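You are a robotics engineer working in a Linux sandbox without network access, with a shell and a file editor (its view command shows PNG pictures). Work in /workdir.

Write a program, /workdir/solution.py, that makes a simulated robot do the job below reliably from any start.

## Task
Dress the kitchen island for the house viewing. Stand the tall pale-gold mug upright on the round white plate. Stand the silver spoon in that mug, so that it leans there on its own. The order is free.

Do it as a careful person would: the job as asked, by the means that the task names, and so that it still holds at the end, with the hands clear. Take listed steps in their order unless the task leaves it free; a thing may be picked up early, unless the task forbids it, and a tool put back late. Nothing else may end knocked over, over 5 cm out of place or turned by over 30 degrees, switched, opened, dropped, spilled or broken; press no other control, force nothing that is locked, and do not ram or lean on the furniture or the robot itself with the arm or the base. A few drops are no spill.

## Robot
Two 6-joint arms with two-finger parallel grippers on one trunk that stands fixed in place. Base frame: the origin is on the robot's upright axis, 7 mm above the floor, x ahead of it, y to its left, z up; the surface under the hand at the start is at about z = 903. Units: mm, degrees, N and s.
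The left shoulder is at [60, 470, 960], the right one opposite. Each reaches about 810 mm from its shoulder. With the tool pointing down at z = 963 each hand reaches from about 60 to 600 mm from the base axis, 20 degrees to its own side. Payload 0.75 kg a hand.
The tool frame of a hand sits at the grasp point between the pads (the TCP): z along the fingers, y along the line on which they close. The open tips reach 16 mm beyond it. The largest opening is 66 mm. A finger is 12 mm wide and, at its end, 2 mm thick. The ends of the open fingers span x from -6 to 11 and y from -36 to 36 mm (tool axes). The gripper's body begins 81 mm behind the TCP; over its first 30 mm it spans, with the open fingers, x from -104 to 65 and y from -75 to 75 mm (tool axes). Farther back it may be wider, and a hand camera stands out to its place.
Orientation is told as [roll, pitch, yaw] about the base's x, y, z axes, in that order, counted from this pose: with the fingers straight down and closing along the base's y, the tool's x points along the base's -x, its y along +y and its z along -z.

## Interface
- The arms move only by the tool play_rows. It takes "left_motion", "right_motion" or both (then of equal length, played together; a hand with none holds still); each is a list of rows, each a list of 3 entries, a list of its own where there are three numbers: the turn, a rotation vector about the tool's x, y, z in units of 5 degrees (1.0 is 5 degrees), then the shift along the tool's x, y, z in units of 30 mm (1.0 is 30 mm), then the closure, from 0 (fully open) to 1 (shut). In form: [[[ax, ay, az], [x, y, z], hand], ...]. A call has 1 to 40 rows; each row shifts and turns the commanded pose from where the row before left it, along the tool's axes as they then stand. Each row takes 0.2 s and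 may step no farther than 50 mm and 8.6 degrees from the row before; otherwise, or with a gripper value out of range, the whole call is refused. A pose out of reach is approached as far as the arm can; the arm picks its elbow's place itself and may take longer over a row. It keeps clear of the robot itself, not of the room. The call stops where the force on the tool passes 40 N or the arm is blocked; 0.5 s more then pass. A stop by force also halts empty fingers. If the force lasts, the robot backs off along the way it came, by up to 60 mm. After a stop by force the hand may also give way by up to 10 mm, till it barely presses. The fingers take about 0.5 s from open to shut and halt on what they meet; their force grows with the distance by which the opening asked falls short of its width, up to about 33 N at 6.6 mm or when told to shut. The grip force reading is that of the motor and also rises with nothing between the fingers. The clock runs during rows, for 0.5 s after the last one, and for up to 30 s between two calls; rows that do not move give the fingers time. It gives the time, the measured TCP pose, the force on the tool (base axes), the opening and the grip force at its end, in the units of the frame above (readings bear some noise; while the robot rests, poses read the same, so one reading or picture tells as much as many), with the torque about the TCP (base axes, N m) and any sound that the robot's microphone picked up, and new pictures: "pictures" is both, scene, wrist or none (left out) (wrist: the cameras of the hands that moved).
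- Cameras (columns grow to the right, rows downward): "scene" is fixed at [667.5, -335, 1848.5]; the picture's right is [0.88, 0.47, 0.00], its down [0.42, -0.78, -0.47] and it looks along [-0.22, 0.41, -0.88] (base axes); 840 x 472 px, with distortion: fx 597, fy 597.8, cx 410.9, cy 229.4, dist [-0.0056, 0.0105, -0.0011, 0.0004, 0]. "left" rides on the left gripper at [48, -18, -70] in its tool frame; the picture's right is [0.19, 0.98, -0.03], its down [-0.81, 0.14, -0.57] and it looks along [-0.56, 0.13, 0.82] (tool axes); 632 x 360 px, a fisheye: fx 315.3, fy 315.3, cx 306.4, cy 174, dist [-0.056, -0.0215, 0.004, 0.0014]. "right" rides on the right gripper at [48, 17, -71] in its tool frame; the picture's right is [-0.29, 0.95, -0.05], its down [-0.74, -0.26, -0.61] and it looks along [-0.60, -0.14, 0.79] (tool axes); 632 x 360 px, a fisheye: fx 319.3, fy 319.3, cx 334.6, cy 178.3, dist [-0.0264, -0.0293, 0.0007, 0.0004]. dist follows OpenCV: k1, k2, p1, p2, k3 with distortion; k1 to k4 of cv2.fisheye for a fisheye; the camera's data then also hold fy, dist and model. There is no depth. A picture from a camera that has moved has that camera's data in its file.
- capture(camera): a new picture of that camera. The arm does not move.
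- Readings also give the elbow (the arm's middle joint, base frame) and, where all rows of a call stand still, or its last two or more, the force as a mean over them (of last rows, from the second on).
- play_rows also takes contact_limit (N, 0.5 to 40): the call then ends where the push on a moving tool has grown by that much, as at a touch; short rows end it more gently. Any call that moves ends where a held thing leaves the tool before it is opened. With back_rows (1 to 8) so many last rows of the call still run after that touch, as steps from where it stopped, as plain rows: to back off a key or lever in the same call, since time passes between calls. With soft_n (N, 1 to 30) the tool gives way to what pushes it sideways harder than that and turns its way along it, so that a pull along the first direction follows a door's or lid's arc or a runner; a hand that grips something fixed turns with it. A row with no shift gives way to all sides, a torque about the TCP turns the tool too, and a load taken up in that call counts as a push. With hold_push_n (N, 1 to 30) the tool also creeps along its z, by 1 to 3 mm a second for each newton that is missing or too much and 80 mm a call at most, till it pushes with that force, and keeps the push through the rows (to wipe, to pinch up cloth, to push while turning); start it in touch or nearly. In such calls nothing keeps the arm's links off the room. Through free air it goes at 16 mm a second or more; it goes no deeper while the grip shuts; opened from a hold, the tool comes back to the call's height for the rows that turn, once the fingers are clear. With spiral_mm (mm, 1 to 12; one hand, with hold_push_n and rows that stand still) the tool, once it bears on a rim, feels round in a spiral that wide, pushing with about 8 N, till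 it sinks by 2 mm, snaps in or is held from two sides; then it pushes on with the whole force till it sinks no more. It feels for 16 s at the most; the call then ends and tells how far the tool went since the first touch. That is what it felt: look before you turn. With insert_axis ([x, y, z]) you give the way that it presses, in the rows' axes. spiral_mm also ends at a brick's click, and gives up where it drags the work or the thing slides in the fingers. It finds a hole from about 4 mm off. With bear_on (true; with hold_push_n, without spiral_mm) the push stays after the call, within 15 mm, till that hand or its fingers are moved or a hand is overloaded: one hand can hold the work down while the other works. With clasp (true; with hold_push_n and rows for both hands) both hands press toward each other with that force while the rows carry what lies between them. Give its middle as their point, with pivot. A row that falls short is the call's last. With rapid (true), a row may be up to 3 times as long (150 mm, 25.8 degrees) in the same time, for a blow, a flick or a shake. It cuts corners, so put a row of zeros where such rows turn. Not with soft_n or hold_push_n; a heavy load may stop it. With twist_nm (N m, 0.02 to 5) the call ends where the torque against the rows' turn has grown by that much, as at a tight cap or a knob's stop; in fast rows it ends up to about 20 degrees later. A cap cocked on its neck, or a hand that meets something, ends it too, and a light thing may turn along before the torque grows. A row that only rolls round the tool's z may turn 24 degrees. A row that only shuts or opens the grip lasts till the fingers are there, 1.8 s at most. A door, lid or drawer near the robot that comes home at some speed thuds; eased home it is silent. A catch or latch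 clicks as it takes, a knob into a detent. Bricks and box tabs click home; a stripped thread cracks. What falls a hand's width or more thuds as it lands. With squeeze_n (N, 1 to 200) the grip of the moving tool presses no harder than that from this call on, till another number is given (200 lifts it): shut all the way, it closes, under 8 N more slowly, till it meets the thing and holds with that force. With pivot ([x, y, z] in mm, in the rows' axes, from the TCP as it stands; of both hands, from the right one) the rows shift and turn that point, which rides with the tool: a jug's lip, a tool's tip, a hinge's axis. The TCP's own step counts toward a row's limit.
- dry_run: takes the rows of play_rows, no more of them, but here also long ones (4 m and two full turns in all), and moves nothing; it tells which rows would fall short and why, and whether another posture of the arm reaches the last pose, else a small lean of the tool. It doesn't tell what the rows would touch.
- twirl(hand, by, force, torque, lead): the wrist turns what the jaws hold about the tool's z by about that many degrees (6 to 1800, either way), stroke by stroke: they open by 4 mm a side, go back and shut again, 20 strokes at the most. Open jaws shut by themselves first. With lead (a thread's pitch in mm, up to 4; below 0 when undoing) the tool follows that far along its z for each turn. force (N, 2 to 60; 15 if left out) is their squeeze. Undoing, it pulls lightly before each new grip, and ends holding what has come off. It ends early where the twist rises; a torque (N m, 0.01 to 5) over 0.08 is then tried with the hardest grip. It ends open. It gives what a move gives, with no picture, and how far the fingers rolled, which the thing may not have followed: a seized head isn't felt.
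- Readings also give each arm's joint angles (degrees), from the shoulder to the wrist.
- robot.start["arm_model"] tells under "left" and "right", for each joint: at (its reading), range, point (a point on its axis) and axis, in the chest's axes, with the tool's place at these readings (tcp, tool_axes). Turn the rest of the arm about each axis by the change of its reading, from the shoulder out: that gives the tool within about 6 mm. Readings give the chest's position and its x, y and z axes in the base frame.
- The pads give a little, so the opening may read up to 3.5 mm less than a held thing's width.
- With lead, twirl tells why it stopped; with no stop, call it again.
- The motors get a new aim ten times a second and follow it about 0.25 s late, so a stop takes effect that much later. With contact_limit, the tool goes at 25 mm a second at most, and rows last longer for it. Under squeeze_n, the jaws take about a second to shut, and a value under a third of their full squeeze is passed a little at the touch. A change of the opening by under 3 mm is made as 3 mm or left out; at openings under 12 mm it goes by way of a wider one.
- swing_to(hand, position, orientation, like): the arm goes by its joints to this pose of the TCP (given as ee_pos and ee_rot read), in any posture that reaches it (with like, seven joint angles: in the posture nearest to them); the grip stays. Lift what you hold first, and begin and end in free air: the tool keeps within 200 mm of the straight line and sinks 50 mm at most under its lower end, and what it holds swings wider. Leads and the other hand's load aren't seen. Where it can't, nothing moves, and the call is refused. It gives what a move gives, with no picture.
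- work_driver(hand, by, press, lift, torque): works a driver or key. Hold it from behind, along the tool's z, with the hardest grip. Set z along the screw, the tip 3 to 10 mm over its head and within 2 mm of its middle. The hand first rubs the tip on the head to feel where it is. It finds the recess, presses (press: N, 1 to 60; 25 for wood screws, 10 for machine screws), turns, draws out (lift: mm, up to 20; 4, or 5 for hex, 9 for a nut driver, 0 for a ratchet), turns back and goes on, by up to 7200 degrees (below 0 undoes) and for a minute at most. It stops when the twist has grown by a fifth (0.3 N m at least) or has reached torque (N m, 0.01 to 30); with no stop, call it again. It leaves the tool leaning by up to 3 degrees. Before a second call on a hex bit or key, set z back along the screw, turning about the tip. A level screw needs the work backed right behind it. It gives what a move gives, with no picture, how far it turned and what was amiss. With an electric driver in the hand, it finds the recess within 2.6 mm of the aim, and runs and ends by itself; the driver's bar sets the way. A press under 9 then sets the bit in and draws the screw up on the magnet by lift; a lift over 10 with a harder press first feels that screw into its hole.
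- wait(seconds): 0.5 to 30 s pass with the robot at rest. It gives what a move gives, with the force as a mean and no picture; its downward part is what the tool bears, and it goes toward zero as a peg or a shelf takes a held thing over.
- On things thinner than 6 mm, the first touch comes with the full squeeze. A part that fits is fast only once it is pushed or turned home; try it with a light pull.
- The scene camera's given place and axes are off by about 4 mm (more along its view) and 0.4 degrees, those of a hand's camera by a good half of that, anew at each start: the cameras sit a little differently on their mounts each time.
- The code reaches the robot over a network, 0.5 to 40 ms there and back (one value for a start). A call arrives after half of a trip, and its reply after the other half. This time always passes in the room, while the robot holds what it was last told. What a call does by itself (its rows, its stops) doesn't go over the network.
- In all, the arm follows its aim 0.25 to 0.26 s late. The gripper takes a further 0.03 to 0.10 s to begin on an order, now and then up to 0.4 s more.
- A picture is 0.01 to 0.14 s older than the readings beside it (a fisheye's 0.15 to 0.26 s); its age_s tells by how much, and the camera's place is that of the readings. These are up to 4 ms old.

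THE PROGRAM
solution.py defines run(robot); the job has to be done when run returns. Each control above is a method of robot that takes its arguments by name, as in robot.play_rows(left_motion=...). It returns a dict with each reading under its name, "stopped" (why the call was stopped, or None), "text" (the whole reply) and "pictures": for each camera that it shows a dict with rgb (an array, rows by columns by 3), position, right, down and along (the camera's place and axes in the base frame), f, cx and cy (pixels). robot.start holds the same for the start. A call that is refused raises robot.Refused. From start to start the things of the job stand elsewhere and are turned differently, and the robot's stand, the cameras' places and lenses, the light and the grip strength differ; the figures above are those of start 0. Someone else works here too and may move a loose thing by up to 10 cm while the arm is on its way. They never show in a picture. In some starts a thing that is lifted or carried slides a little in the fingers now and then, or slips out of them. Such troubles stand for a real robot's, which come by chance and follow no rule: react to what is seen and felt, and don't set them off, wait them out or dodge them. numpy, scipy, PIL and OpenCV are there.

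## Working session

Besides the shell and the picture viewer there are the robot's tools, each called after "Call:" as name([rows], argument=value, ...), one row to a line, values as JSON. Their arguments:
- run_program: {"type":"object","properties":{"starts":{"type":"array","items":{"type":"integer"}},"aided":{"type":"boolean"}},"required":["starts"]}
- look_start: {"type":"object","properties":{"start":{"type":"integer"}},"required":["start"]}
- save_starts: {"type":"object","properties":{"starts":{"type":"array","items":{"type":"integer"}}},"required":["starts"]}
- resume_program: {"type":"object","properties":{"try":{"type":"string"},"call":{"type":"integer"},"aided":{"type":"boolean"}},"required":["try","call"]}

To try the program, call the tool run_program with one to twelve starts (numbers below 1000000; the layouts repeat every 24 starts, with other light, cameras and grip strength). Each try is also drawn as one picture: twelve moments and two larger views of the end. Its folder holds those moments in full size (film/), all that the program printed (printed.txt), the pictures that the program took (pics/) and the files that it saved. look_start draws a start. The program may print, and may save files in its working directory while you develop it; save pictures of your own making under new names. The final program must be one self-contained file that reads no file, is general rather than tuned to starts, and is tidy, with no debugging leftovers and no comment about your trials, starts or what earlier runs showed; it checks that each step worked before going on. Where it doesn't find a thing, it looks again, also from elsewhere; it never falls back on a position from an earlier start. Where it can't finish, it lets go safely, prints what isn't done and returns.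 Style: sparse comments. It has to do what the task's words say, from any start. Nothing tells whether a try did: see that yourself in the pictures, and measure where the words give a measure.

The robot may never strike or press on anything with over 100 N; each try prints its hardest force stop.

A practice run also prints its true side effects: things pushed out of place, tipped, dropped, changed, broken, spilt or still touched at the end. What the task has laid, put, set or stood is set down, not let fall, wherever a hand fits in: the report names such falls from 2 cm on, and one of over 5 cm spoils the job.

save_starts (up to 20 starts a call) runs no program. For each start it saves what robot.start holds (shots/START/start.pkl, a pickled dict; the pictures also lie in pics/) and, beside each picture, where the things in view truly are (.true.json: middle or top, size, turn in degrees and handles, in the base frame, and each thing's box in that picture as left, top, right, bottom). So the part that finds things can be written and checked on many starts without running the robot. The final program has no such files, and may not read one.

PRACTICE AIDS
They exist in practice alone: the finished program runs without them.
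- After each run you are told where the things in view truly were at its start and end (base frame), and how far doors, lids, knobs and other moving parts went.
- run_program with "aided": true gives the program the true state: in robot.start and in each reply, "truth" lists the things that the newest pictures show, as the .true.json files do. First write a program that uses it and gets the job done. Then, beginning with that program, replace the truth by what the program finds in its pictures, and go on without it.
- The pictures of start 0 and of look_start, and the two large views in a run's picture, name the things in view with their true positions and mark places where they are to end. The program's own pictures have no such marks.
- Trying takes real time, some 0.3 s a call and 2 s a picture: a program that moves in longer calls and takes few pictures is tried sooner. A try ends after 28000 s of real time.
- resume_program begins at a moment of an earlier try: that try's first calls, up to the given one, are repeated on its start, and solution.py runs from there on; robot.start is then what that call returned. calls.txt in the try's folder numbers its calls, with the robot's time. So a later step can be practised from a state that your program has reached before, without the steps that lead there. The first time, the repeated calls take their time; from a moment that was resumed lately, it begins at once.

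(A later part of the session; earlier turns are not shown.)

```bash
cd /workdir && sed -n 1,620p solution.py
```

```text
"""Stand the mug on the plate and the spoon in the mug. Units: mm and degrees."""
import copy
from contextlib import suppress
from itertools import chain, permutations, product

import cv2
import numpy as np
from scipy.spatial import cKDTree
from scipy.spatial.transform import Rotation

HANDS = ("left", "right")
SIDE = {"left": 1, "right": -1}
UP = np.array([0.0, 0.0, 1.0])
TOOL_DOWN = np.diag([-1.0, 1.0, -1.0])
UPPER_ARM, FOREARM, HAND, CRANK = 305.94, 300.0, 200.0, 11.31
FULL_OPENING = 66.0


class Setback(Exception):
    """A step did not work; the scene has to be looked at afresh."""


class Impasse(Setback):
    """No step can be taken as things are."""


class Strain(Setback):
    """A stop by force with a nearly straight arm, where the joints' friction reads as a push."""


def best(options):
    """Of tuples that begin with a score, the highest."""
    return max(options, key=lambda option: option[0])


# ---------------------------------------------------------------- geometry

def unit(v):
    v = np.asarray(v, float)
    return v / (np.linalg.norm(v, axis=-1, keepdims=True) + 1e-12)


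def wrap(a):
    return (a + 180.0) % 360.0 - 180.0


def heading(a):
    a = np.radians(a)
    return np.stack([np.cos(a), np.sin(a), 0 * a], -1)


def bearing(v):
    return np.degrees(np.arctan2(v[1], v[0]))


def rot_z(a):
    c, s = np.cos(np.radians(a)), np.sin(np.radians(a))
    return np.array([[c, -s, 0], [s, c, 0], [0, 0, 1]])


def rot_y(a):
    c, s = np.cos(np.radians(a)), np.sin(np.radians(a))
    return np.array([[c, 0, s], [0, 1, 0], [-s, 0, c]])


def rot(v):
    return cv2.Rodrigues(np.radians(np.asarray(v, float)))[0]


def rotvec(R):
    return Rotation.from_matrix(R).as_rotvec(degrees=True)


def aim(azimuth, pitch):
    """Tool axes with the fingers pointing along azimuth, pitch below level."""
    return rot_z(azimuth) @ rot_y(90 + pitch)


def compose(a, b):
    return a[0] + a[1] @ b[0], a[1] @ b[1]


def inverted(pose):
    return -pose[0] @ pose[1], pose[1].T


def shifted(pose, shift):
    return pose[0] + shift, pose[1]


def raised(pose, height):
    return shifted(pose, height * UP)


def between(a, b, share):
    return a[0] + share * (b[0] - a[0]), rot(share * rotvec(b[1] @ a[1].T)) @ a[1]


def apart(a, b):
    """Distance between two poses, with a degree counted as 3 mm."""
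    return max(np.linalg.norm(b[0] - a[0]), 3 * np.linalg.norm(rotvec(b[1] @ a[1].T)))


def shoulder(hand):
    return np.array([60.0, 470.0 * SIDE[hand], 960.0])


def elbow(hand, q):
    return shoulder(hand) + UPPER_ARM * (rot_z(q[0]) @ rot_y(q[1] + CRANK))[:, 2]


def wrist(p, R):
    return p - HAND * R[:, 2]


def forward(hand, q):
    F = rot_z(q[0]) @ rot_y(q[1] + q[2])
    R = F @ rot_z(q[3]) @ rot_y(q[4]) @ rot_z(q[5])
    return elbow(hand, q) + FOREARM * F[:, 2] + HAND * R[:, 2], R


def inverse(hand, p, R):
    """Joint angles, signed as the right arm's; a pose too far off gives a straight arm."""
    w = wrist(p, R) - shoulder(hand)
    d = np.linalg.norm(w)
    lift, bend = np.degrees(np.arccos(np.clip(
        [(UPPER_ARM ** 2 + d * d - FOREARM ** 2) / (2 * UPPER_ARM * d),
         (d * d - UPPER_ARM ** 2 - FOREARM ** 2) / (2 * UPPER_ARM * FOREARM)], -1, 1)))
    q = [bearing(w), np.degrees(np.arccos(w[2] / d)) - lift - CRANK, bend + CRANK]
    W = (rot_z(q[0]) @ rot_y(q[1] + q[2])).T @ R
    return np.array(q + [bearing(W[:, 2]), np.degrees(np.arccos(np.clip(W[2, 2], -1, 1))),
                         bearing([-W[2, 0], W[2, 1]])])


def box(xs, ys, zs, n=3):
    axes = [np.linspace(lo, hi, n) for lo, hi in (xs, ys, zs)]
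    return np.stack(np.meshgrid(*axes), -1).reshape(-1, 3)


FINGER_EDGES = np.linspace(box((-1.6, 8), (0, 2.1), (15, 15), 2)[::2],
                           box((-14, 15.1), (3.1, 17), (-20, -20), 2)[::2], 15, axis=1)
FINGER_HULLS = [np.vstack([*FINGER_EDGES, box((-20, 21), (3, 19), (-62, -40))]),
                np.vstack([box((-11, 18), (12, 22), (-45, -27)), box((-11, 18), (8, 27), (-40, -32))]),
                box((-3, 21), (3, 31), (-66, -42))]
HAND_HULLS = [box((-35, 35), (-75, 75), (-111, -62), 4), box((30, 65), (-35, 35), (-111, -62)),
              box((-135, -35), (-35, 35), (-150, -75), 4), box((-40, 40), (-40, 40), (-235, -111), 4)]


def on_both_fingers(points, opening):
    return [(points + [0, opening / 2, 0]) * [1, side, 1] for side in (1, -1)]


def finger_hulls(opening):
    return [hull for part in FINGER_HULLS for hull in on_both_fingers(part, opening)]


def arm_hulls(hand, p, R, opening):
    """Point clouds whose convex hulls cover the fingers, the hand and the two long links."""
    hulls = [p + h @ R.T for h in finger_hulls(opening) + HAND_HULLS]
    joints = [wrist(p, R), elbow(hand, inverse(hand, p, R)), shoulder(hand)]
    girth = box((-30, 30), (-30, 30), (-30, 30), 2)
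    return hulls + [(np.linspace(a, b, 7)[:, None] + girth).reshape(-1, 3)
                    for a, b in zip(joints, joints[1:])]


# ------------------------------------------------- shapes, at nominal size

RING = heading(np.arange(0, 360, 10.0))
MUG_HEIGHT, MUG_RIM, MUG_FOOT, MUG_FLOOR = 153.0, 43.7, 29.6, 7.0
MUG_HANDLE = np.array([(39.2, 48.9), (45, 50.8), (52.5, 55), (62.3, 63.9), (70.2, 76.6), (74.3, 92.1),
                       (72.9, 105.8), (66.1, 118.1), (55.3, 124.5), (46.7, 122.5)])
HANDLE_SECTION, HANDLE_YAWS = np.array([4.4, 7.5, 4.4]), np.arange(0, 360, 4.0)
MUG_HULL = np.vstack([RING * MUG_FOOT, RING * MUG_RIM + MUG_HEIGHT * UP, [[79, 0, 92]]])
PLATE_RADIUS, PLATE_HEIGHT, PLATE_FLOOR = 100.0, 19.0, 6.5
# Along the spoon from the middle of its bowl: station, half width, height when lying.
SPOON_SIDE = np.array([(-160, 6.2, 2.5), (-132, 5.9, 3.6), (-104, 4.8, 7.3), (-76, 3.4, 11), (-48, 2.2, 13.6),
                       (-32, 4.5, 14.3), (-24, 13.6, 15.1), (-13, 18.9, 16.2), (0, 20.5, 17.3),
                       (13, 18, 18.4), (24, 12.6, 19.5), (30.5, 7, 20.3), (33.5, 0, 20.6)])
SPOON_END = np.array([-165.0, 0, 2])
BOWL_MIDDLE, BOWL_RADII = np.array([1.0, 0, 17]), np.array([32.0, 20.5, 15])

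# Places in the vector of estimates. A thing has x, y and the five below; a hand, a shift and a turn.
TABLE, MUG, PLATE, SPOON = 0, 1, 8, 15
YAW, SIZE, LIFT, DIP, ROLL = range(2, 7)
ERROR = {"left": slice(22, 28), "right": slice(28, 34)}
FINGERS, OPENING, LIFTING_BEND = 34, 41, 42
UNSEEN = -2000
NAMES = {MUG: "mug", PLATE: "plate", SPOON: "spoon"}
GRIP = {MUG: np.array([74.3, 0, 94.5]), PLATE: np.zeros(3), SPOON: np.array([-101.0, 0, 7.7]), FINGERS: np.zeros(3)}
SURE = {MUG: 0.5, PLATE: 0.55, SPOON: 0.36, FINGERS: 0.42}
FOUND = {MUG: 0.57, PLATE: 0.65, SPOON: 0.47}


def corrected(x, hand, p, R):
    """Where a hand is believed to be when its pose reads so."""
    error = x[ERROR[hand]]
    return p + error[:3], rot(error[3:]) @ R


def frame_of(x, thing):
    """Origin, axes and scale of a thing; it dips and rolls about the point where it is gripped."""
    level, scale = rot_z(x[thing + YAW]), x[thing + SIZE] / 100
    R = level @ rot([x[thing + ROLL], 0, 0]) @ rot_y(x[thing + DIP])
    origin = np.array([x[thing], x[thing + 1], x[TABLE] + x[thing + LIFT]])
    return origin + scale * (level - R) @ GRIP[thing], R, scale


def to_world(x, thing, local):
    origin, R, scale = frame_of(x, thing)
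    return origin + scale * np.asarray(local, float) @ R.T


def to_local(x, thing, points):
    origin, R, scale = frame_of(x, thing)
    return (points - origin) @ R / scale


def grip_frame(x, thing):
    return to_world(x, thing, GRIP[thing]), frame_of(x, thing)[1]


def place_of(x, thing):
    return x[thing:thing + 2].copy()


def off_plate(x, place):
    return np.linalg.norm(place - place_of(x, PLATE))


def mug_tilt(x):
    return np.degrees(np.arccos(min(frame_of(x, MUG)[1][2, 2], 1)))


def fallen(x):
    return mug_tilt(x) > 45


def mug_radius(z):
    return MUG_FOOT + (MUG_RIM - MUG_FOOT) * z / MUG_HEIGHT


def behind_mug(points, eye):
    """Which points (mug's frame) its wall hides from the eye."""
    rays = points[:, None] + unit(eye - points)[:, None] * np.arange(0, 400, 6.0)[:, None]
    z = rays[..., 2]
    inside = np.hypot(rays[..., 0], rays[..., 1]) < mug_radius(z) + 2
    return ((inside[:, 1:] != inside[:, :-1]) & (z[:, 1:] > 0) & (z[:, :-1] < MUG_HEIGHT)).any(1)


def arc(radius, z, angles):
    return heading(angles) * radius + z * UP, heading(angles + 90)


def joined(parts):
    return [np.vstack(column) for column in zip(*parts)]


def strokes(lines):
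    return joined((line, unit(np.gradient(line, axis=0))) for line in lines)


def body_outline(eye):
    facing = bearing(eye)
    half = np.degrees(np.arccos(np.clip(mug_radius(eye[2]) / np.hypot(*eye[:2]), -1, 1)))
    if eye[2] > MUG_HEIGHT:
        parts = [arc(MUG_RIM, MUG_HEIGHT - 1, facing + np.linspace(half + 5, 355 - half, 26)),
                 arc(MUG_RIM - 4, MUG_HEIGHT, facing + np.linspace(-70, 70, 14))]
    else:
        parts = [arc(MUG_RIM - 0.5, MUG_HEIGHT, facing + np.linspace(-half, half, 20) * 0.85)]
    if eye[2] < 0:
        parts.append(arc(MUG_FOOT - 1, 1, facing + np.linspace(half + 5, 355 - half, 12)))
    if half > 15:
        parts.append(arc(MUG_FOOT - 1, 1, facing + np.linspace(-half, half, 12) * 0.8))
        z = np.linspace(8, MUG_HEIGHT - 8, 16 if half > 45 else 6)[:, None]
        for out in heading(facing + np.array([-half, half])):
            line = out * mug_radius(z) + z * UP
            parts.append(strokes([line]))
    return joined(parts)


def handle_outline(eye):
    knots = np.arange(len(MUG_HANDLE))
    r, z = (np.interp(np.arange(0, knots[-1] + 0.1, 0.5), knots, c) for c in MUG_HANDLE.T)
    spine = np.c_[r, 0 * r, z]
    along = unit(np.gradient(spine, axis=0))
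    rise = HANDLE_SECTION * unit(HANDLE_SECTION * np.cross(along, eye - spine))
    points, along = np.vstack([spine + rise, spine - rise]), np.vstack([along, along])
    shown = ~behind_mug(points, eye) & (points[:, 0] > mug_radius(points[:, 2]) + 3)
    return points[shown], along[shown]


def spoon_outline(eye):
    knots = np.arange(len(SPOON_SIDE))
    stem, bowl = (np.array([np.interp(np.linspace(*span), knots, c) for c in SPOON_SIDE.T]).T
                  for span in ((0, 4, 18), (5, knots[-1] - 0.3, 13)))
    sight = unit((eye - BOWL_MIDDLE) / BOWL_RADII)
    across = unit(np.cross(sight, UP))
    belly = heading(np.linspace(25, 155, 10))[:, :2] @ [across, np.cross(sight, across)]
    lines = [stem, stem * [1, -1, 1], np.vstack([bowl, bowl[::-1] * [1, -1, 1]]),
             BOWL_MIDDLE + BOWL_RADII * belly, SPOON_END + np.linspace([0, -3, 0], [0, 3, 0], 5)]
    return strokes(lines)


def fingers_outline(eye, opening):
    corners, parts = [], []
    for edges in on_both_fingers(FINGER_EDGES, opening):
        tips, roots = edges[:, 0], edges[:, 0] + 1.35 * (edges[:, -1] - edges[:, 0])
        a, _, _, b = np.argsort(unit(roots - eye) @ np.cross(eye - roots.mean(0), (roots - tips).mean(0)))
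        corners.append(np.array([roots[a], tips[a], tips[b], roots[b]]))
    for own, other in (corners, corners[::-1]):
        points, along = strokes([np.linspace(*own[i:i + 2], count)[1:-1] for i, count in enumerate((18, 6, 18))])
        shown = ((points - eye) @ unit(np.cross(other[:-1] - eye, other[1:] - eye)).T).min(1) < 0.5
        parts.append((points[shown], along[shown]))
    return joined(parts)


def outline(x, thing, eye, handle=True):
    """Points and tangents, in the thing's frame, of the edges that show from the eye."""
    if thing == FINGERS:
        return fingers_outline(to_local(x, FINGERS, eye), x[OPENING])
    eye_at_mug = to_local(x, MUG, eye)
    if thing == MUG:
        return joined([body_outline(eye_at_mug)] + ([handle_outline(eye_at_mug)] if handle else []))
    if thing == PLATE:
        points, along = arc(PLATE_RADIUS, PLATE_HEIGHT, np.arange(0, 360, 6.0))
    else:
        points, along = spoon_outline(to_local(x, SPOON, eye))
    shown = ~behind_mug(to_local(x, MUG, to_world(x, thing, points)), eye_at_mug)
    return points[shown], along[shown]


# ---------------------------------------------------------------- pictures

def sample(image, uv):
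    uv = np.asarray(uv, np.float32)
    flat = uv.reshape(-1, uv.shape[-2], 2)
    out = cv2.remap(image, flat[..., 0], flat[..., 1], cv2.INTER_LINEAR)
    return out.reshape(uv.shape[:-1] + image.shape[2:])


def edge_tensor(lab):
    """Per pixel: the colour gradient's power, and its direction as a doubled angle."""
    gx, gy = (cv2.Sobel(lab, cv2.CV_32F, *d, scale=1 / 8) for d in ((1, 0), (0, 1)))
    return np.dstack([(gx * gx + gy * gy).sum(2), (gx * gx - gy * gy).sum(2), 2 * (gx * gy).sum(2)])


def doubled(normal):
    nx, ny = normal[..., 0], normal[..., 1]
    return np.stack([nx * nx - ny * ny, 2 * nx * ny], -1)


def level_grid(z):
    return np.stack(np.meshgrid(np.arange(200, 1000, 2.0), np.arange(-850, 1000, 2.0), [z]), -1)[:, :, 0]


class View:
    """One picture with its camera, its edges, and the parts of it that the robot leaves free."""

    def __init__(self, name, picture, arms, x):
        self.name, self.lens, self.arms = name, picture, arms
        self.position = np.array(picture["position"], float)
        self.axes = np.array([picture[k] for k in ("right", "down", "along")], float)
        self.pivot = arms[name][0] if name in arms else None
        lab = cv2.cvtColor(np.float32(picture["rgb"]) / 255, cv2.COLOR_RGB2Lab)
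        self.lab = cv2.GaussianBlur(lab * np.float32([1, 1.4, 1.4]), (0, 0), 0.8)
        self.free = np.zeros(lab.shape[:2], np.float32)
        self.free[3:-3, 3:-3] = 1
        if name in arms:
            v, u = np.indices(lab.shape[:2])
            self.free[np.hypot(u - picture["cx"], v - picture["cy"]) > 0.92 * picture["f"]] = 0
        for hand, (p, R, opening) in arms.items():
            hulls = arm_hulls(hand, *corrected(x, hand, p, R), opening)
            for hull in hulls[:2 * len(FINGER_HULLS)] if hand == name else hulls:
                self.cover(self.free, x, hull)
        self.free = cv2.erode(self.free, np.ones((7, 7)))
        self.tensor = edge_tensor(self.lab)
        self.grain = float(np.clip(4 * np.median(self.tensor[..., 0]), 0.35, 3.0))
        field = self.tensor[..., 1:] * (self.free / (self.tensor[..., 0] + self.grain))[..., None]
        self.field = cv2.GaussianBlur(field, (0, 0), 1.2 if self.pivot is None else 2.0)

    def cover(self, mask, x, hull):
        eye, axes = self.camera(x)
        hull = hull[unit(hull - eye) @ axes[2] > (0.5 if self.pivot is None else 0.05)]
        if len(hull) > 2:
            cv2.fillConvexPoly(mask, cv2.convexHull(np.int32(self.project(x, hull).round())), 0)

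    def masking(self, x, hands):
        return View(self.name, self.lens, {hand: self.arms[hand] for hand in hands}, x)

    def without_rims(self, x):
        view = copy.copy(self)
        view.free = self.free.copy()
        for thing, radius, z in ((MUG, MUG_RIM - 2, MUG_HEIGHT), (PLATE, PLATE_RADIUS, PLATE_HEIGHT)):
            uv = self.project(x, to_world(x, thing, RING * radius + z * UP))
            width = 4 + 2.5 * np.ptp(uv, axis=0).max() / radius
            cv2.polylines(view.free, [np.int32(uv.round())], True, 0, int(min(width, 12)))
        view.field = self.field * view.free[..., None]
        return view

    def camera(self, x):
        if self.pivot is None:
            return self.position, self.axes
        error = x[ERROR[self.name]]
        E = rot(error[3:])
        return self.pivot + error[:3] + E @ (self.position - self.pivot), self.axes @ E.T

    def project(self, x, points):
        eye, axes = self.camera(x)
        a, b, depth = np.moveaxis((points - eye) @ axes.T, -1, 0)
        k = self.lens["dist"]
        if self.lens["model"] == "fisheye":
            r = np.hypot(a, b) + 1e-9
            t = np.arctan2(r, depth)
            s = np.minimum(t, 1.2) ** 2
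            gain = t * (1 + s * (k[0] + s * (k[1] + s * (k[2] + s * k[3])))) / r
            u, v = a * gain, b * gain
        else:
            a, b = a / np.maximum(depth, 1), b / np.maximum(depth, 1)
            s = np.minimum(a * a + b * b, 1.0)
            gain = 1 + s * (k[0] + s * (k[1] + s * k[4]))
            u = a * gain + 2 * k[2] * a * b + k[3] * (s + 2 * a * a)
            v = b * gain + 2 * k[3] * a * b + k[2] * (s + 2 * b * b)
        return np.stack([self.lens["f"] * u + self.lens["cx"], self.lens["fy"] * v + self.lens["cy"]], -1)

    def trace(self, x, thing, handle=True):
        """A thing's outline: its own points, their pixels and the normals there."""
        local, along = outline(x, thing, self.camera(x)[0], handle)
        uv = self.project(x, to_world(x, thing, local))
        tangent = unit(self.project(x, to_world(x, thing, local + along)) - uv)
        return local, uv, tangent[:, ::-1] * [-1, 1]

    def hides(self, x, thing):
        """Whether the robot covers most of the place where a thing is believed to be."""
        uv = self.trace(x, thing)[1]
        return len(uv) < 15 or sample(self.free, uv).mean() < 0.45

    def nearest_edges(self, uv, normal, reach, darker_outside=False):
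        """Along each normal: the offset of the likeliest edge, and how well it fits (0 to 1)."""
        steps = np.arange(-2.5 * reach - 1, 2.5 * reach + 1.1, 0.25)
        where = uv[:, None] + steps[:, None] * normal[:, None]
        tensor = sample(self.tensor, where)
        across = (tensor[..., 1:] * doubled(normal)[:, None]).sum(2)
        power = cv2.GaussianBlur(tensor[..., 0] + across, (7, 1), 1.5)
        crest = (power >= np.roll(power, 1, 1)) & (power > np.roll(power, -1, 1))
        crest[:, [0, -1]] = False
        if darker_outside:
            crest &= np.gradient(sample(self.lab, where)[..., 0], axis=1) < 0
        fit = np.maximum(across, 0) / (tensor[..., 0] + self.grain) * crest * sample(self.free, where)
        fit *= np.exp(-0.5 * (steps / reach) ** 2)
        peak = (fit * np.maximum(power, 0) ** 0.15).argmax(1)
        return steps[peak], fit[np.arange(len(uv)), peak]

    def clutter(self, x):
        """Share of the lying spoon's surroundings that is not plain."""
        stations = np.linspace(-190, 50, 25)
        around = np.vstack([np.c_[stations, 0 * stations + side, 0 * stations] for side in (-45, -32, 32, 45)])
        uv = self.project(x, to_world(x, SPOON, around))
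        colours = sample(self.lab, uv)
        odd = np.linalg.norm(colours - np.median(colours, 0), axis=1) > 14
        return np.mean((odd | (sample(self.tensor, uv)[:, 0] > 6 * self.grain)) * sample(self.free, uv))

    def yellow_bars(self, x):
        """Middle and direction of the yellow patches that are about as large as a mug on its side."""
        grid = level_grid(x[TABLE] + MUG_RIM)
        uv = self.project(x, grid)
        centre, radius = (place_of(x, MUG), 450) if x[MUG] > UNSEEN + 1 else (place_of(x, PLATE), 800)
        near = (np.linalg.norm(grid[..., :2] - centre, axis=2) < radius) & (sample(self.free, uv) > 0.5)
        if not near.any():
            return
        yellow = sample(self.lab, uv)[..., 2]
        for excess in (7, 14):
            patches = np.uint8(near & (yellow > np.percentile(yellow[near], 40) + excess))
            _, labels, stats, _ = cv2.connectedComponentsWithStats(cv2.erode(patches, np.ones((9, 9))))
            for label in np.flatnonzero((stats[:, 4] > 600) & (stats[:, 4] < 6000)):
                points = grid[labels == label][:, :2]
                yield points.mean(0), bearing(np.linalg.eigh(np.cov(points.T))[1][:, 1])

    def candidates(self, x, thing, count=4):
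        """Likely places of a thing, from the picture laid flat at the height of its rim."""
        grid = level_grid(x[TABLE] + {MUG: MUG_HEIGHT * x[MUG + SIZE] / 100, PLATE: PLATE_HEIGHT, SPOON: 12}[thing])
        uv, free = self.project(x, grid), self.free
        if thing == SPOON:
            free = self.without_rims(x).free
            self.cover(free, x, to_world(x, MUG, np.vstack([RING * 38, RING * 50 + MUG_HEIGHT * UP])))
        tensor = edge_tensor(sample(self.lab, uv))
        tensor *= (sample(free, uv) / (tensor[..., 0] + 2 * self.grain))[..., None]
        offsets = np.dstack(np.meshgrid(*[np.arange(-126, 127, 2.0)] * 2))
        r = np.linalg.norm(offsets, axis=2)
        if thing == SPOON:
            bowl, around = r < 20, (r > 42) & (r < 62)
            score = cv2.filter2D(tensor[..., 0], -1, bowl / bowl.sum() - around / around.sum())
        else:
            score = 0
            for radius in np.arange(34, 50, 3) if thing == MUG else np.arange(84, 122, 3):
                ring = np.exp(-0.5 * ((r - radius) / 1.5) ** 2)
                kernel = doubled(unit(offsets)) * (ring / ring.sum())[..., None]
                score = np.maximum(score, sum(cv2.filter2D(tensor[..., i + 1], -1, kernel[..., i])
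                                              for i in (0, 1)))
        places = []
        for _ in range(count):
            row, column = np.unravel_index(score.argmax(), score.shape)
            places.append(grid[row, column, :2])
            cv2.circle(score, (int(column), int(row)), 15, -1, -1)
        return places


def mount_offset(picture, p, R, opening):
    """How far a hand's camera sits from its stated place (tool axes), from its view of the fingers."""
    view, lines = View("fingers", picture, {}, None), []
    for edges in on_both_fingers(FINGER_EDGES, opening):
        uv = view.project(None, p + edges @ R.T)
        du, dv = (uv[:, -1] - uv[:, 0]).mean(0)
        lines.extend(edges[np.argsort(uv[:, -1] @ [-dv, du])[[0, -1]]])
    offset = np.zeros(3)
    for span in (7, 1.5):
        offsets = offset + box(*[(-span, span)] * 3, 15)
        uv = view.project(None, p + (np.array(lines) - offsets[:, None, None]) @ R.T)
        score = -(sample(view.field, uv) * doubled(unit(np.gradient(uv, axis=2)))).sum(3).mean((1, 2))
        offset = offsets[score.argmax()]
    return offset if score.max() > 0.5 else np.zeros(3)


class Belief:
    """Estimates of the things and of the hands' pose errors, with their covariance."""

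    HAND_SPREAD = np.array([9, 9, 9, 3.2, 3.2, 3.2])

    def __init__(self, x=None, cov=None):
        if x is None:
            x = np.r_[908, np.tile([UNSEEN, 0, 0, 96, 0, 0, 0], 3), np.zeros(20), 64]
            spreads = np.r_[8, np.tile([1, 1, 1, 6, 0.1, 0.1, 0.1], 3), np.tile(self.HAND_SPREAD, 2), [0.1] * 9]
            x[[SPOON + SIZE, FINGERS + SIZE]], cov = (93.3, 100), np.diag(spreads ** 2)
            cov[MUG + SIZE, SPOON + SIZE] = cov[SPOON + SIZE, MUG + SIZE] = 34
        self.x, self.cov, self.score, self.evidence = x.astype(float), cov.copy(), 0.0, 0.0

    def copy(self):
        return Belief(self.x, self.cov)

    def reset(self, index, values, spreads):
        index = np.arange(index, index + len(values))
        self.x[index] = values
        self.cov[index, :] = self.cov[:, index] = 0
        self.cov[index, index] = np.square(spreads)
        return self

    def loosen(self, index, spreads):
        index = np.arange(index, index + len(spreads))
        self.cov[index, index] += np.square(spreads)
        return self

    def spread(self, index):
        return np.sqrt(self.cov[index, index])

    def forget(self, hand):
        self.reset(ERROR[hand].start, np.zeros(6), self.HAND_SPREAD)

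    def drift(self, hand, distance):
        """The farther a hand has moved, the less is known about its error."""
        keep = np.ones(len(self.x))
        keep[ERROR[hand]] = np.exp(-distance / 2500)
        self.cov *= np.outer(keep, keep)
        self.loosen(ERROR[hand].start, self.HAND_SPREAD * np.sqrt(1 - keep[ERROR[hand]] ** 2))

    def put(self, thing, frame, shift, turn, tilt):
        """A copy with the thing's grip frame there, and that much doubt about it."""
        yaw, roll, dip = Rotation.from_matrix(frame[1]).as_euler("ZXY", degrees=True)
        x, y, z = frame[0] - rot_z(yaw) @ GRIP[thing] * self.x[thing + SIZE] / 100
        result = self.copy().reset(thing, [x, y, yaw], [shift, shift, turn])
        return result.reset(thing + LIFT, [z - self.x[TABLE], dip, roll], [shift, tilt, tilt])

    def jacobian(self, view, thing, local, x):
        active = [TABLE] + [i for i in range(thing, thing + 7) if self.spread(i) > 0.11]
        active += range(len(x))[ERROR[view.name]] if view.name in ERROR else []
        uv = view.project(x, to_world(x, thing, local))
        J = np.zeros(uv.shape + x.shape)
        for i in active:
            y = x.copy()
            y[i] += 0.05
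            J[..., i] = (view.project(y, to_world(y, thing, local)) - uv) / 0.05
        return J

    def refined(self, view, thing, x, handle=True):
        """The belief after snapping the outline, from x on, to the picture's edges."""
        prior, result = np.linalg.inv(self.cov), self.copy()
        blur = 1.0 if view.pivot is None else 1.5
        for reach in blur * np.array([4, 3, 2.5, 2, 1.5, 1.5, 1.2]):
            local, uv, normal = view.trace(x, thing, handle)
            if len(uv) < 15:
                return self.copy()
            offset, fit = view.nearest_edges(uv, normal, reach, thing in (PLATE, FINGERS))
            J = np.einsum("nk,nki->ni", normal, self.jacobian(view, thing, local, x))
            weighted = J.T * fit / (1.8 * blur) ** 2
            result.cov = np.linalg.inv(prior + weighted @ J)
            x = x + result.cov @ (weighted @ offset - prior @ (x - self.x))
        surprise = (x - self.x) @ prior @ (x - self.x)
        shown = max(sample(view.free, uv).sum(), 0.45 * len(uv), 25)
        result.x, result.score = x, fit.sum() / shown - 0.004 * surprise
        result.evidence = (result.score - 0.35) * shown
        return result

    def matched(self, view, thing, handle=True, shapes=40):
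        """The best belief from a search of the picture as wide as the present doubt."""
        local, uv, _ = view.trace(self.x, thing, handle)
        if len(uv) < 15 or sample(view.free, uv).sum() < 8:
            return self.copy()
        middle = np.average(local, 0, sample(view.free, uv) + 1e-3)[None]
        if self.spread(thing + YAW) > 30:
            middle[0, :2] = 0
        J = self.jacobian(view, thing, middle, self.x)[0]
        doubt = J @ self.cov @ J.T + np.eye(2)
        gain = self.cov @ J.T @ np.linalg.inv(doubt)
        pitch = 2.0 if view.pivot is None else 3.0
        spans = np.minimum(np.ceil(3.3 * np.sqrt(np.diag(doubt)) / pitch), 35)
        shifts = pitch * np.stack(np.meshgrid(*[np.arange(-n, n + 1) for n in spans]), -1).reshape(-1, 2)
        penalty = 0.006 * ((shifts @ np.linalg.inv(doubt)) * shifts).sum(1)
        draws = np.random.default_rng(0).standard_normal((shapes, len(self.x)))
        draws = draws @ np.linalg.cholesky(self.cov - gain @ J @ self.cov + 1e-6 * np.eye(len(self.x))).T
        draws[0] = 0
        if self.spread(thing + YAW) > 30:
            draws[:, thing + YAW] = np.linspace(-180, 180, shapes, endpoint=False)
```

Call:
run_program(starts=[152,153,154,155,156,157,158,159,160,161,162,163])

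```text
start 152: the program ran to its end; ended at 534 s after 162 calls; force stops 0; side effects: none; picture: runs/065_start152/film.png
truly, at the start (base frame, mm): latte mug middle [486.0, 94.0, 980.0], turned 91.0 degrees; side plate top [681.0, -72.0, 916.0], turned -92.0 degrees; spoon middle [495.0, -292.0, 918.0], turned 91.0 degrees; side plate middle [681.0, -72.0, 920.0], turned -92.0 degrees
truly, at the end (base frame, mm): latte mug middle [657.0, -70.0, 986.0], turned 146.0 degrees; side plate top [681.0, -72.0, 916.0], turned -92.0 degrees; spoon middle [690.0, -77.0, 1009.0], turned 161.0 degrees; gold mug top [671.0, -79.0, 923.0], turned 146.0 degrees
Setback: the mug is not where it was
Done.

start 153: the program ran to its end; ended at 499 s after 148 calls; force stops 0; side effects: none; picture: runs/065_start153/film.png
truly, at the start (base frame, mm): latte mug middle [502.0, 176.0, 987.0], turned 90.0 degrees; side plate top [670.0, -54.0, 916.0], turned -157.0 degrees; spoon middle [499.0, -212.0, 918.0], turned 90.0 degrees
truly, at the end (base frame, mm): latte mug middle [646.0, -47.0, 994.0], turned 153.0 degrees; side plate top [670.0, -54.0, 916.0], turned -157.0 degrees; spoon middle [682.0, -43.0, 1019.0], turned -143.0 degrees; gold mug top [662.0, -55.0, 923.0], turned 153.0 degrees
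truly, parts that move: middle island unit drawer slides from 0 (shut) to 475 (open) mm: 0 at the start, 0 to 0 on the way, 0 at the end
Done.

start 154: the program ran to its end; ended at 459 s after 143 calls; force stops 0; side effects: none; picture: runs/065_start154/film.png
truly, at the start (base frame, mm): latte mug middle [557.0, 149.0, 983.0], turned 85.0 degrees; side plate top [691.0, -79.0, 919.0], turned -109.0 degrees; spoon middle [524.0, -236.0, 921.0], turned 85.0 degrees; gold mug top [556.0, 133.0, 920.0], turned 85.0 degrees; side plate middle [691.0, -79.0, 923.0], turned -109.0 degrees
truly, at the end (base frame, mm): latte mug middle [674.0, -77.0, 989.0], turned 142.0 degrees; side plate top [691.0, -79.0, 919.0], turned -109.0 degrees; spoon middle [665.0, -96.0, 1011.0], turned 18.0 degrees; gold mug top [687.0, -87.0, 926.0], turned 142.0 degrees
truly, parts that move: middle island unit drawer slides from 0 (shut) to 475 (open) mm: 0 at the start, 0 to 0 on the way, 0 at the end
Done.

start 155: the program ran to its end; ended at 537 s after 175 calls; force stops 0; side effects: none; picture: runs/065_start155/film.png
truly, at the start (base frame, mm): latte mug middle [555.0, 162.0, 978.0], turned 84.0 degrees; side plate top [687.0, -128.0, 912.0], turned -88.0 degrees; spoon middle [513.0, -222.0, 914.0], turned 84.0 degrees
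truly, at the end (base frame, mm): latte mug middle [677.0, -117.0, 985.0], turned 103.0 degrees; side plate top [687.0, -128.0, 912.0], turned -88.0 degrees; spoon middle [702.0, -129.0, 1008.0], turned 178.0 degrees; gold mug top [681.0, -133.0, 919.0], turned 103.0 degrees
truly, parts that move: near island unit drawer slides from 0 (shut) to 475 (open) mm: 0 at the start, 0 to 0 on the way, 0 at the end
Setback: stopped in row 7 (right hand): the held thing left the tool; the commanded pose is now the measured one
Done.

start 156: the program ran to its end; ended at 525 s after 128 calls; force stops 0; side effects: none; picture: runs/065_start156/film.png
truly, at the start (base frame, mm): latte mug middle [515.0, 172.0, 981.0], turned 88.0 degrees; side plate top [598.0, -5.0, 917.0], turned -2.0 degrees; spoon middle [503.0, -213.0, 919.0], turned 88.0 degrees; gold mug top [515.0, 156.0, 918.0], turned 88.0 degrees; side plate middle [598.0, -5.0, 921.0], turned -2.0 degrees
truly, at the end (base frame, mm): latte mug middle [597.0, 11.0, 987.0], turned 71.0 degrees; side plate top [598.0, -5.0, 917.0], turned -2.0 degrees; spoon middle [581.0, -21.0, 1011.0], turned 38.0 degrees; gold mug top [592.0, -4.0, 924.0], turned 71.0 degrees
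Setback: the spoon is not where it was
Done.

start 157: the program ran to its end; ended at 277 s after 88 calls; force stops 0; side effects: none; picture: runs/065_start157/film.png
truly, at the start (base frame, mm): latte mug middle [482.0, 663.0, 990.0], turned 95.0 degrees; side plate top [690.0, 448.0, 919.0], turned -34.0 degrees; spoon middle [518.0, 277.0, 921.0], turned 95.0 degrees
truly, at the end (base frame, mm): latte mug middle [686.0, 463.0, 996.0], turned 79.0 degrees; spoon middle [700.0, 435.0, 1020.0], turned 156.0 degrees
truly, parts that move: far island unit drawer slides from 0 (shut) to 475 (open) mm: 0 at the start, 0 to 0 on the way, 0 at the end
Done.

start 158: the program ran to its end; ended at 339 s after 105 calls; force stops 0; side effects: none; picture: runs/065_start158/film.png
truly, at the start (base frame, mm): latte mug middle [494.0, 173.0, 985.0], turned 89.0 degrees; side plate top [643.0, -38.0, 915.0], turned 180.0 degrees; spoon middle [488.0, -214.0, 918.0], turned 89.0 degrees; side plate middle [643.0, -38.0, 919.0], turned 180.0 degrees
truly, at the end (base frame, mm): latte mug middle [642.0, -14.0, 991.0], turned 75.0 degrees; side plate top [643.0, -38.0, 915.0], turned 180.0 degrees; spoon middle [659.0, -20.0, 1016.0], turned -158.0 degrees; gold mug top [637.0, -31.0, 922.0], turned 75.0 degrees
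Setback: the mug is not where it was
Done.

start 159: the program ran to its end; ended at 343 s after 107 calls; force stops 0; side effects: none; picture: runs/065_start159/film.png
truly, at the start (base frame, mm): latte mug middle [580.0, 179.0, 991.0], turned 86.0 degrees; side plate top [618.0, 3.0, 925.0], turned 176.0 degrees; spoon middle [552.0, -207.0, 927.0], turned 86.0 degrees; gold mug top [579.0, 162.0, 926.0], turned 86.0 degrees; side plate middle [618.0, 3.0, 929.0], turned 176.0 degrees
truly, at the end (base frame, mm): latte mug middle [614.0, 23.0, 997.0], turned 76.0 degrees; spoon middle [630.0, 15.0, 1021.0], turned -153.0 degrees; gold mug top [610.0, 7.0, 932.0], turned 76.0 degrees
truly, parts that move: far island unit drawer slides from 0 (shut) to 475 (open) mm: 0 at the start, 0 to 0 on the way, 0 at the end; middle island unit drawer slides from 0 (shut) to 475 (open) mm: 0 at the start, 0 to 0 on the way, 0 at the end; near island unit drawer slides from 0 (shut) to 475 (open) mm: 0 at the start, 0 to 0 on the way, 0 at the end
Done.

start 160: the program ran to its end; ended at 369 s after 104 calls; force stops 0; side effects: none; picture: runs/065_start160/film.png
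truly, at the start (base frame, mm): latte mug middle [551.0, 182.0, 996.0], turned 84.0 degrees; side plate top [618.0, -4.0, 925.0], turned -8.0 degrees; spoon middle [508.0, -203.0, 928.0], turned 84.0 degrees; side plate middle [618.0, -4.0, 929.0], turned -8.0 degrees; middle island unit drawer middle [537.0, -11.0, 796.0], slid to 0.0 (shut 0.0, open 475.0)
truly, at the end (base frame, mm): latte mug middle [619.0, 14.0, 1002.0], turned 75.0 degrees; side plate top [618.0, -4.0, 925.0], turned -8.0 degrees; spoon middle [636.0, 3.0, 1027.0], turned -169.0 degrees; gold mug top [614.0, -3.0, 932.0], turned 75.0 degrees
truly, parts that move: middle island unit drawer slides from 0 (shut) to 475 (open) mm: 0 at the start, 0 to 0 on the way, 0 at the end; near island unit drawer slides from 0 (shut) to 475 (open) mm: 0 at the start, 0 to 0 on the way, 0 at the end
Done.

start 161: the program ran to its end; ended at 643 s after 188 calls; force stops 0; side effects: none; picture: runs/065_start161/film.png
truly, at the start (base frame, mm): latte mug middle [512.0, 78.0, 992.0], turned 94.0 degrees; side plate top [704.0, -116.0, 922.0], turned 80.0 degrees; spoon middle [536.0, -309.0, 925.0], turned 94.0 degrees; gold mug top [513.0, 60.0, 924.0], turned 94.0 degrees; near island unit drawer middle [496.0, 440.0, 794.0], slid to 0.0 (shut 0.0, open 475.0)
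truly, at the end (base frame, mm): latte mug middle [680.0, -108.0, 998.0], turned 143.0 degrees; side plate top [704.0, -116.0, 922.0], turned 80.0 degrees; spoon middle [715.0, -120.0, 1022.0], turned 171.0 degrees; gold mug top [693.0, -118.0, 929.0], turned 143.0 degrees
truly, parts that move: near island unit drawer slides from 0 (shut) to 475 (open) mm: 0 at the start, 0 to 0 on the way, 0 at the end
Setback: the mug is not where it was
Setback: the mug is not where it was
Done.

start 162: the program ran to its end; ended at 425 s after 138 calls; force stops 0; side effects: none; picture: runs/065_start162/film.png
truly, at the start (base frame, mm): latte mug middle [528.0, 57.0, 975.0], turned 86.0 degrees; side plate top [678.0, -226.0, 911.0], turned -61.0 degrees; spoon middle [502.0, -328.0, 913.0], turned 86.0 degrees; side plate middle [678.0, -226.0, 915.0], turned -61.0 degrees
truly, at the end (base frame, mm): latte mug middle [677.0, -213.0, 981.0], turned 98.0 degrees; side plate top [678.0, -226.0, 911.0], turned -61.0 degrees; spoon middle [692.0, -227.0, 1001.0], turned -172.0 degrees; gold mug top [679.0, -229.0, 918.0], turned 98.0 degrees; far island unit drawer middle [486.0, -687.0, 782.0], slid to 0.0 (shut 0.0, open 475.0)
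truly, parts that move: middle island unit drawer slides from 0 (shut) to 475 (open) mm: 0 at the start, 0 to 0 on the way, 0 at the end; far island unit drawer slides from 0 (shut) to 475 (open) mm: 0 at the start, 0 to 0 on the way, 0 at the end
Done.

start 163: the program ran to its end; ended at 441 s after 140 calls; force stops 0; side effects: none; picture: runs/065_start163/film.png
truly, at the start (base frame, mm): latte mug middle [501.0, 146.0, 988.0], turned 88.0 degrees; side plate top [657.0, -130.0, 917.0], turned -21.0 degrees; spoon middle [488.0, -241.0, 920.0], turned 88.0 degrees; gold mug top [501.0, 129.0, 918.0], turned 88.0 degrees; side plate middle [657.0, -130.0, 921.0], turned -21.0 degrees
truly, at the end (base frame, mm): latte mug middle [650.0, -113.0, 994.0], turned 109.0 degrees; side plate top [657.0, -130.0, 917.0], turned -21.0 degrees; spoon middle [680.0, -124.0, 1020.0], turned -173.0 degrees; gold mug top [656.0, -129.0, 924.0], turned 109.0 degrees
Done.
```

View /workdir/runs/065_start155/film.png

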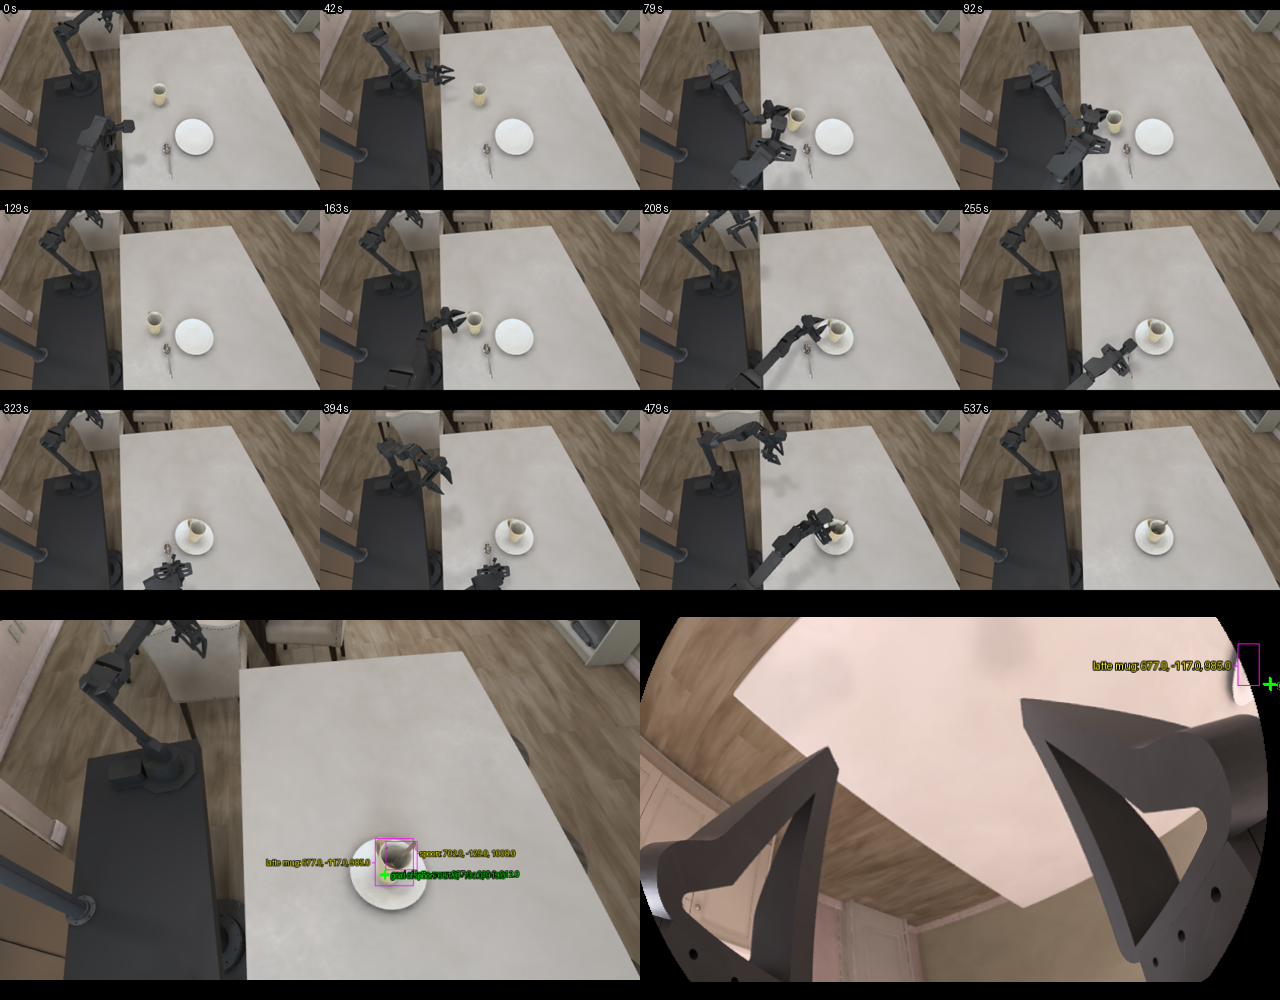

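```bash
cd /workdir && ls runs/065_start155 runs/065_start155/film; cat runs/065_start155/printed.txt; grep -n -i "left the tool\|thud" runs/065_start155/calls.txt | head; head -5 runs/065_start155/calls.txt
```

```text
runs/065_start155:
calls.txt
film
film.png
pics
printed.txt
solution.py

runs/065_start155/film:
00_0s.png
01_42s.png
02_79s.png
03_92s.png
04_129s.png
05_163s.png
06_208s.png
07_255s.png
08_323s.png
09_394s.png
10_479s.png
11_537s.png
Setback: stopped in row 7 (right hand): the held thing left the tool; the commanded pose is now the measured one
Done.
1 0.1 s capture
2 0.3 s capture
3 2.8 s play_rows
4 10.8 s play_rows
5 10.8 s capture
```

```bash
cd /workdir && cat > dev/sheet65.py <<'EOF'
import glob, sys, re, json, cv2, numpy as np
run = sys.argv[1]
tiles = []
for d in sorted(glob.glob(f'runs/{run}_start*')):
    f = sorted(glob.glob(d + '/pics/*scene.png'))[-1]
    im = cv2.imread(f)
    lab = cv2.cvtColor(im, cv2.COLOR_BGR2Lab).astype(np.float32)
    L = cv2.GaussianBlur(lab[..., 0], (0, 0), 1)
    c = cv2.HoughCircles(np.uint8(L), cv2.HOUGH_GRADIENT, 1, 100, param1=40, param2=15, minRadius=36, maxRadius=60)[0]
    c = [k for k in c if 380 < k[0] < 680 and 90 < k[1] < 430][0]
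    x, y = int(c[0]), int(c[1])
    im = cv2.copyMakeBorder(im, 100, 100, 100, 100, cv2.BORDER_CONSTANT)
    t = cv2.resize(im[y + 10:y + 170, x + 20:x + 180], (320, 320), interpolation=cv2.INTER_CUBIC)
    cv2.putText(t, d[-3:], (5, 22), 0, 0.7, (0, 0, 255), 2)
    tiles.append(t)
while len(tiles) % 4: tiles.append(0 * tiles[0])
cv2.imwrite(f'dev/ends_{run}.png', np.vstack([np.hstack(tiles[i:i + 4]) for i in range(0, len(tiles), 4)]))
EOF
python dev/sheet65.py 065
cat > dev/sheet65b.py <<'EOF'
import glob, sys, cv2, numpy as np
rows = []
for d in sys.argv[2:]:
    fs = sorted(glob.glob(f'runs/{d}/film/*.png'))
    ts = []
    for f in fs:
        im = cv2.imread(f)
        h, w = im.shape[:2]
        t = cv2.resize(im[int(h*.25):, int(w*.36):int(w*.78)], (160, 160), interpolation=cv2.INTER_AREA)
        cv2.putText(t, d[-3:] + ' ' + f.split('_')[-1][:-4], (2, 12), 0, 0.4, (0, 0, 255), 1)
        ts.append(t)
    rows.append(np.hstack(ts))
cv2.imwrite(sys.argv[1], np.vstack(rows))
EOF
python dev/sheet65b.py dev/mid_065.png 065_start152 065_start156 065_start158 065_start161 065_start153 065_start154
```

```text
Traceback (most recent call last):
  File "/workdir/dev/sheet65.py", line 10, in <module>
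    c = [k for k in c if 380 < k[0] < 680 and 90 < k[1] < 430][0]
        ~~~~~~~~~~~~~~~~~~~~~~~~~~~~~~~~~~~~~~~~~~~~~~~~~~~~~~^^^
IndexError: list index out of range
```

View /workdir/dev/ends_065.png

```text
The path /workdir/dev/ends_065.png does not exist. Please provide a valid path.
```

View /workdir/dev/mid_065.png

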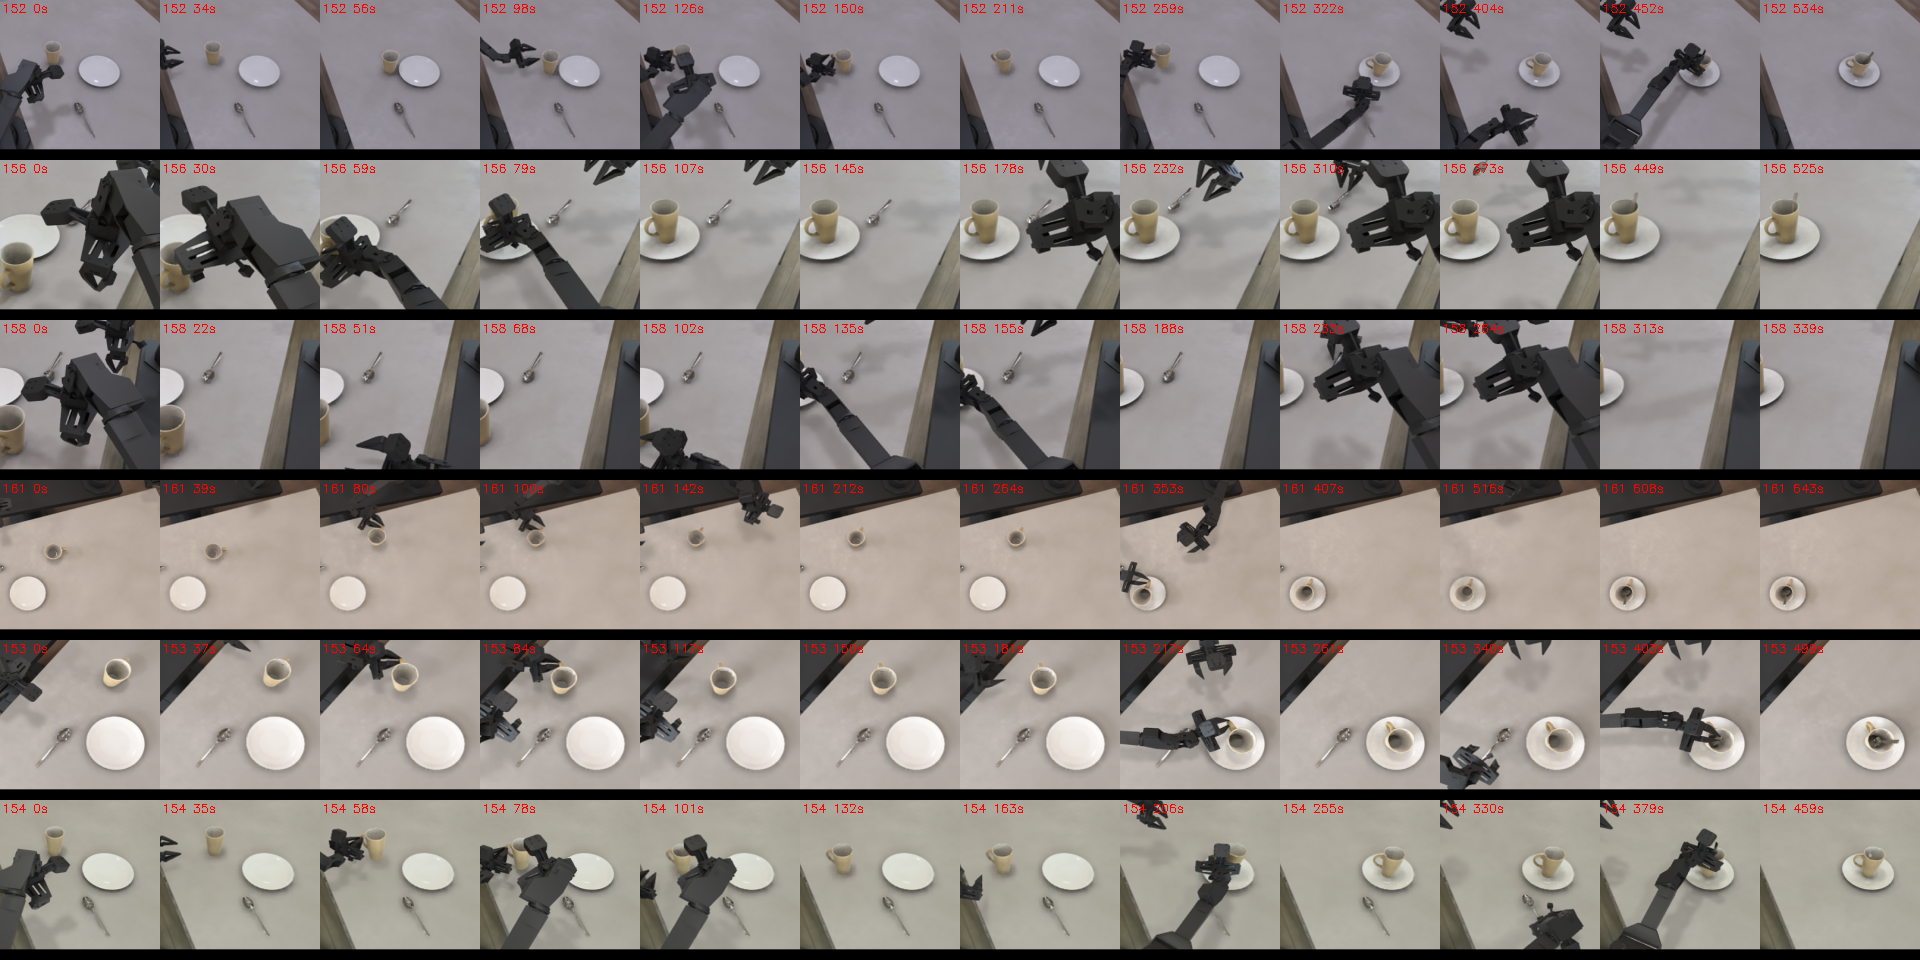

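```bash
cd /workdir && ls runs/065_start152/pics | tail -4 && cat > dev/sheet65.py <<'EOF'
import glob, sys, json, cv2, numpy as np
run = sys.argv[1]
where = eval(sys.argv[2])
tiles = []
for d, xy in zip(sorted(glob.glob(f'runs/{run}_start*')), where):
    f = sorted(glob.glob(d + '/pics/*scene.png'))[-1]
    im = cv2.imread(f)
    c = json.load(open(f[:-4] + '.json'))
    v = np.array([c['right'], c['down'], c['along']]) @ (np.array([*xy, 1000.]) - c['position'])
    x, y = int(c['f'] * v[0] / v[2] + c['cx']), int(c['f'] * v[1] / v[2] + c['cy'])
    r = int(165 * c['f'] / v[2])
    im = cv2.copyMakeBorder(im, 400, 400, 400, 400, cv2.BORDER_CONSTANT)
    t = cv2.resize(im[y + 400 - r:y + 400 + r, x + 400 - r:x + 400 + r], (320, 320), interpolation=cv2.INTER_CUBIC)
    cv2.putText(t, d[-3:], (5, 22), 0, 0.7, (0, 0, 255), 2)
    tiles.append(t)
while len(tiles) % 4: tiles.append(0 * tiles[0])
cv2.imwrite(f'dev/ends_{run}.png', np.vstack([np.hstack(tiles[i:i + 4]) for i in range(0, len(tiles), 4)]))
EOF
python dev/sheet65.py 065 "[(681,-72),(670,-54),(691,-79),(687,-128),(598,-5),(690,448),(643,-38),(618,3),(618,-4),(704,-116),(678,-226),(657,-130)]"
```

```text
189_scene.json
189_scene.png
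192_right.json
192_right.png
```

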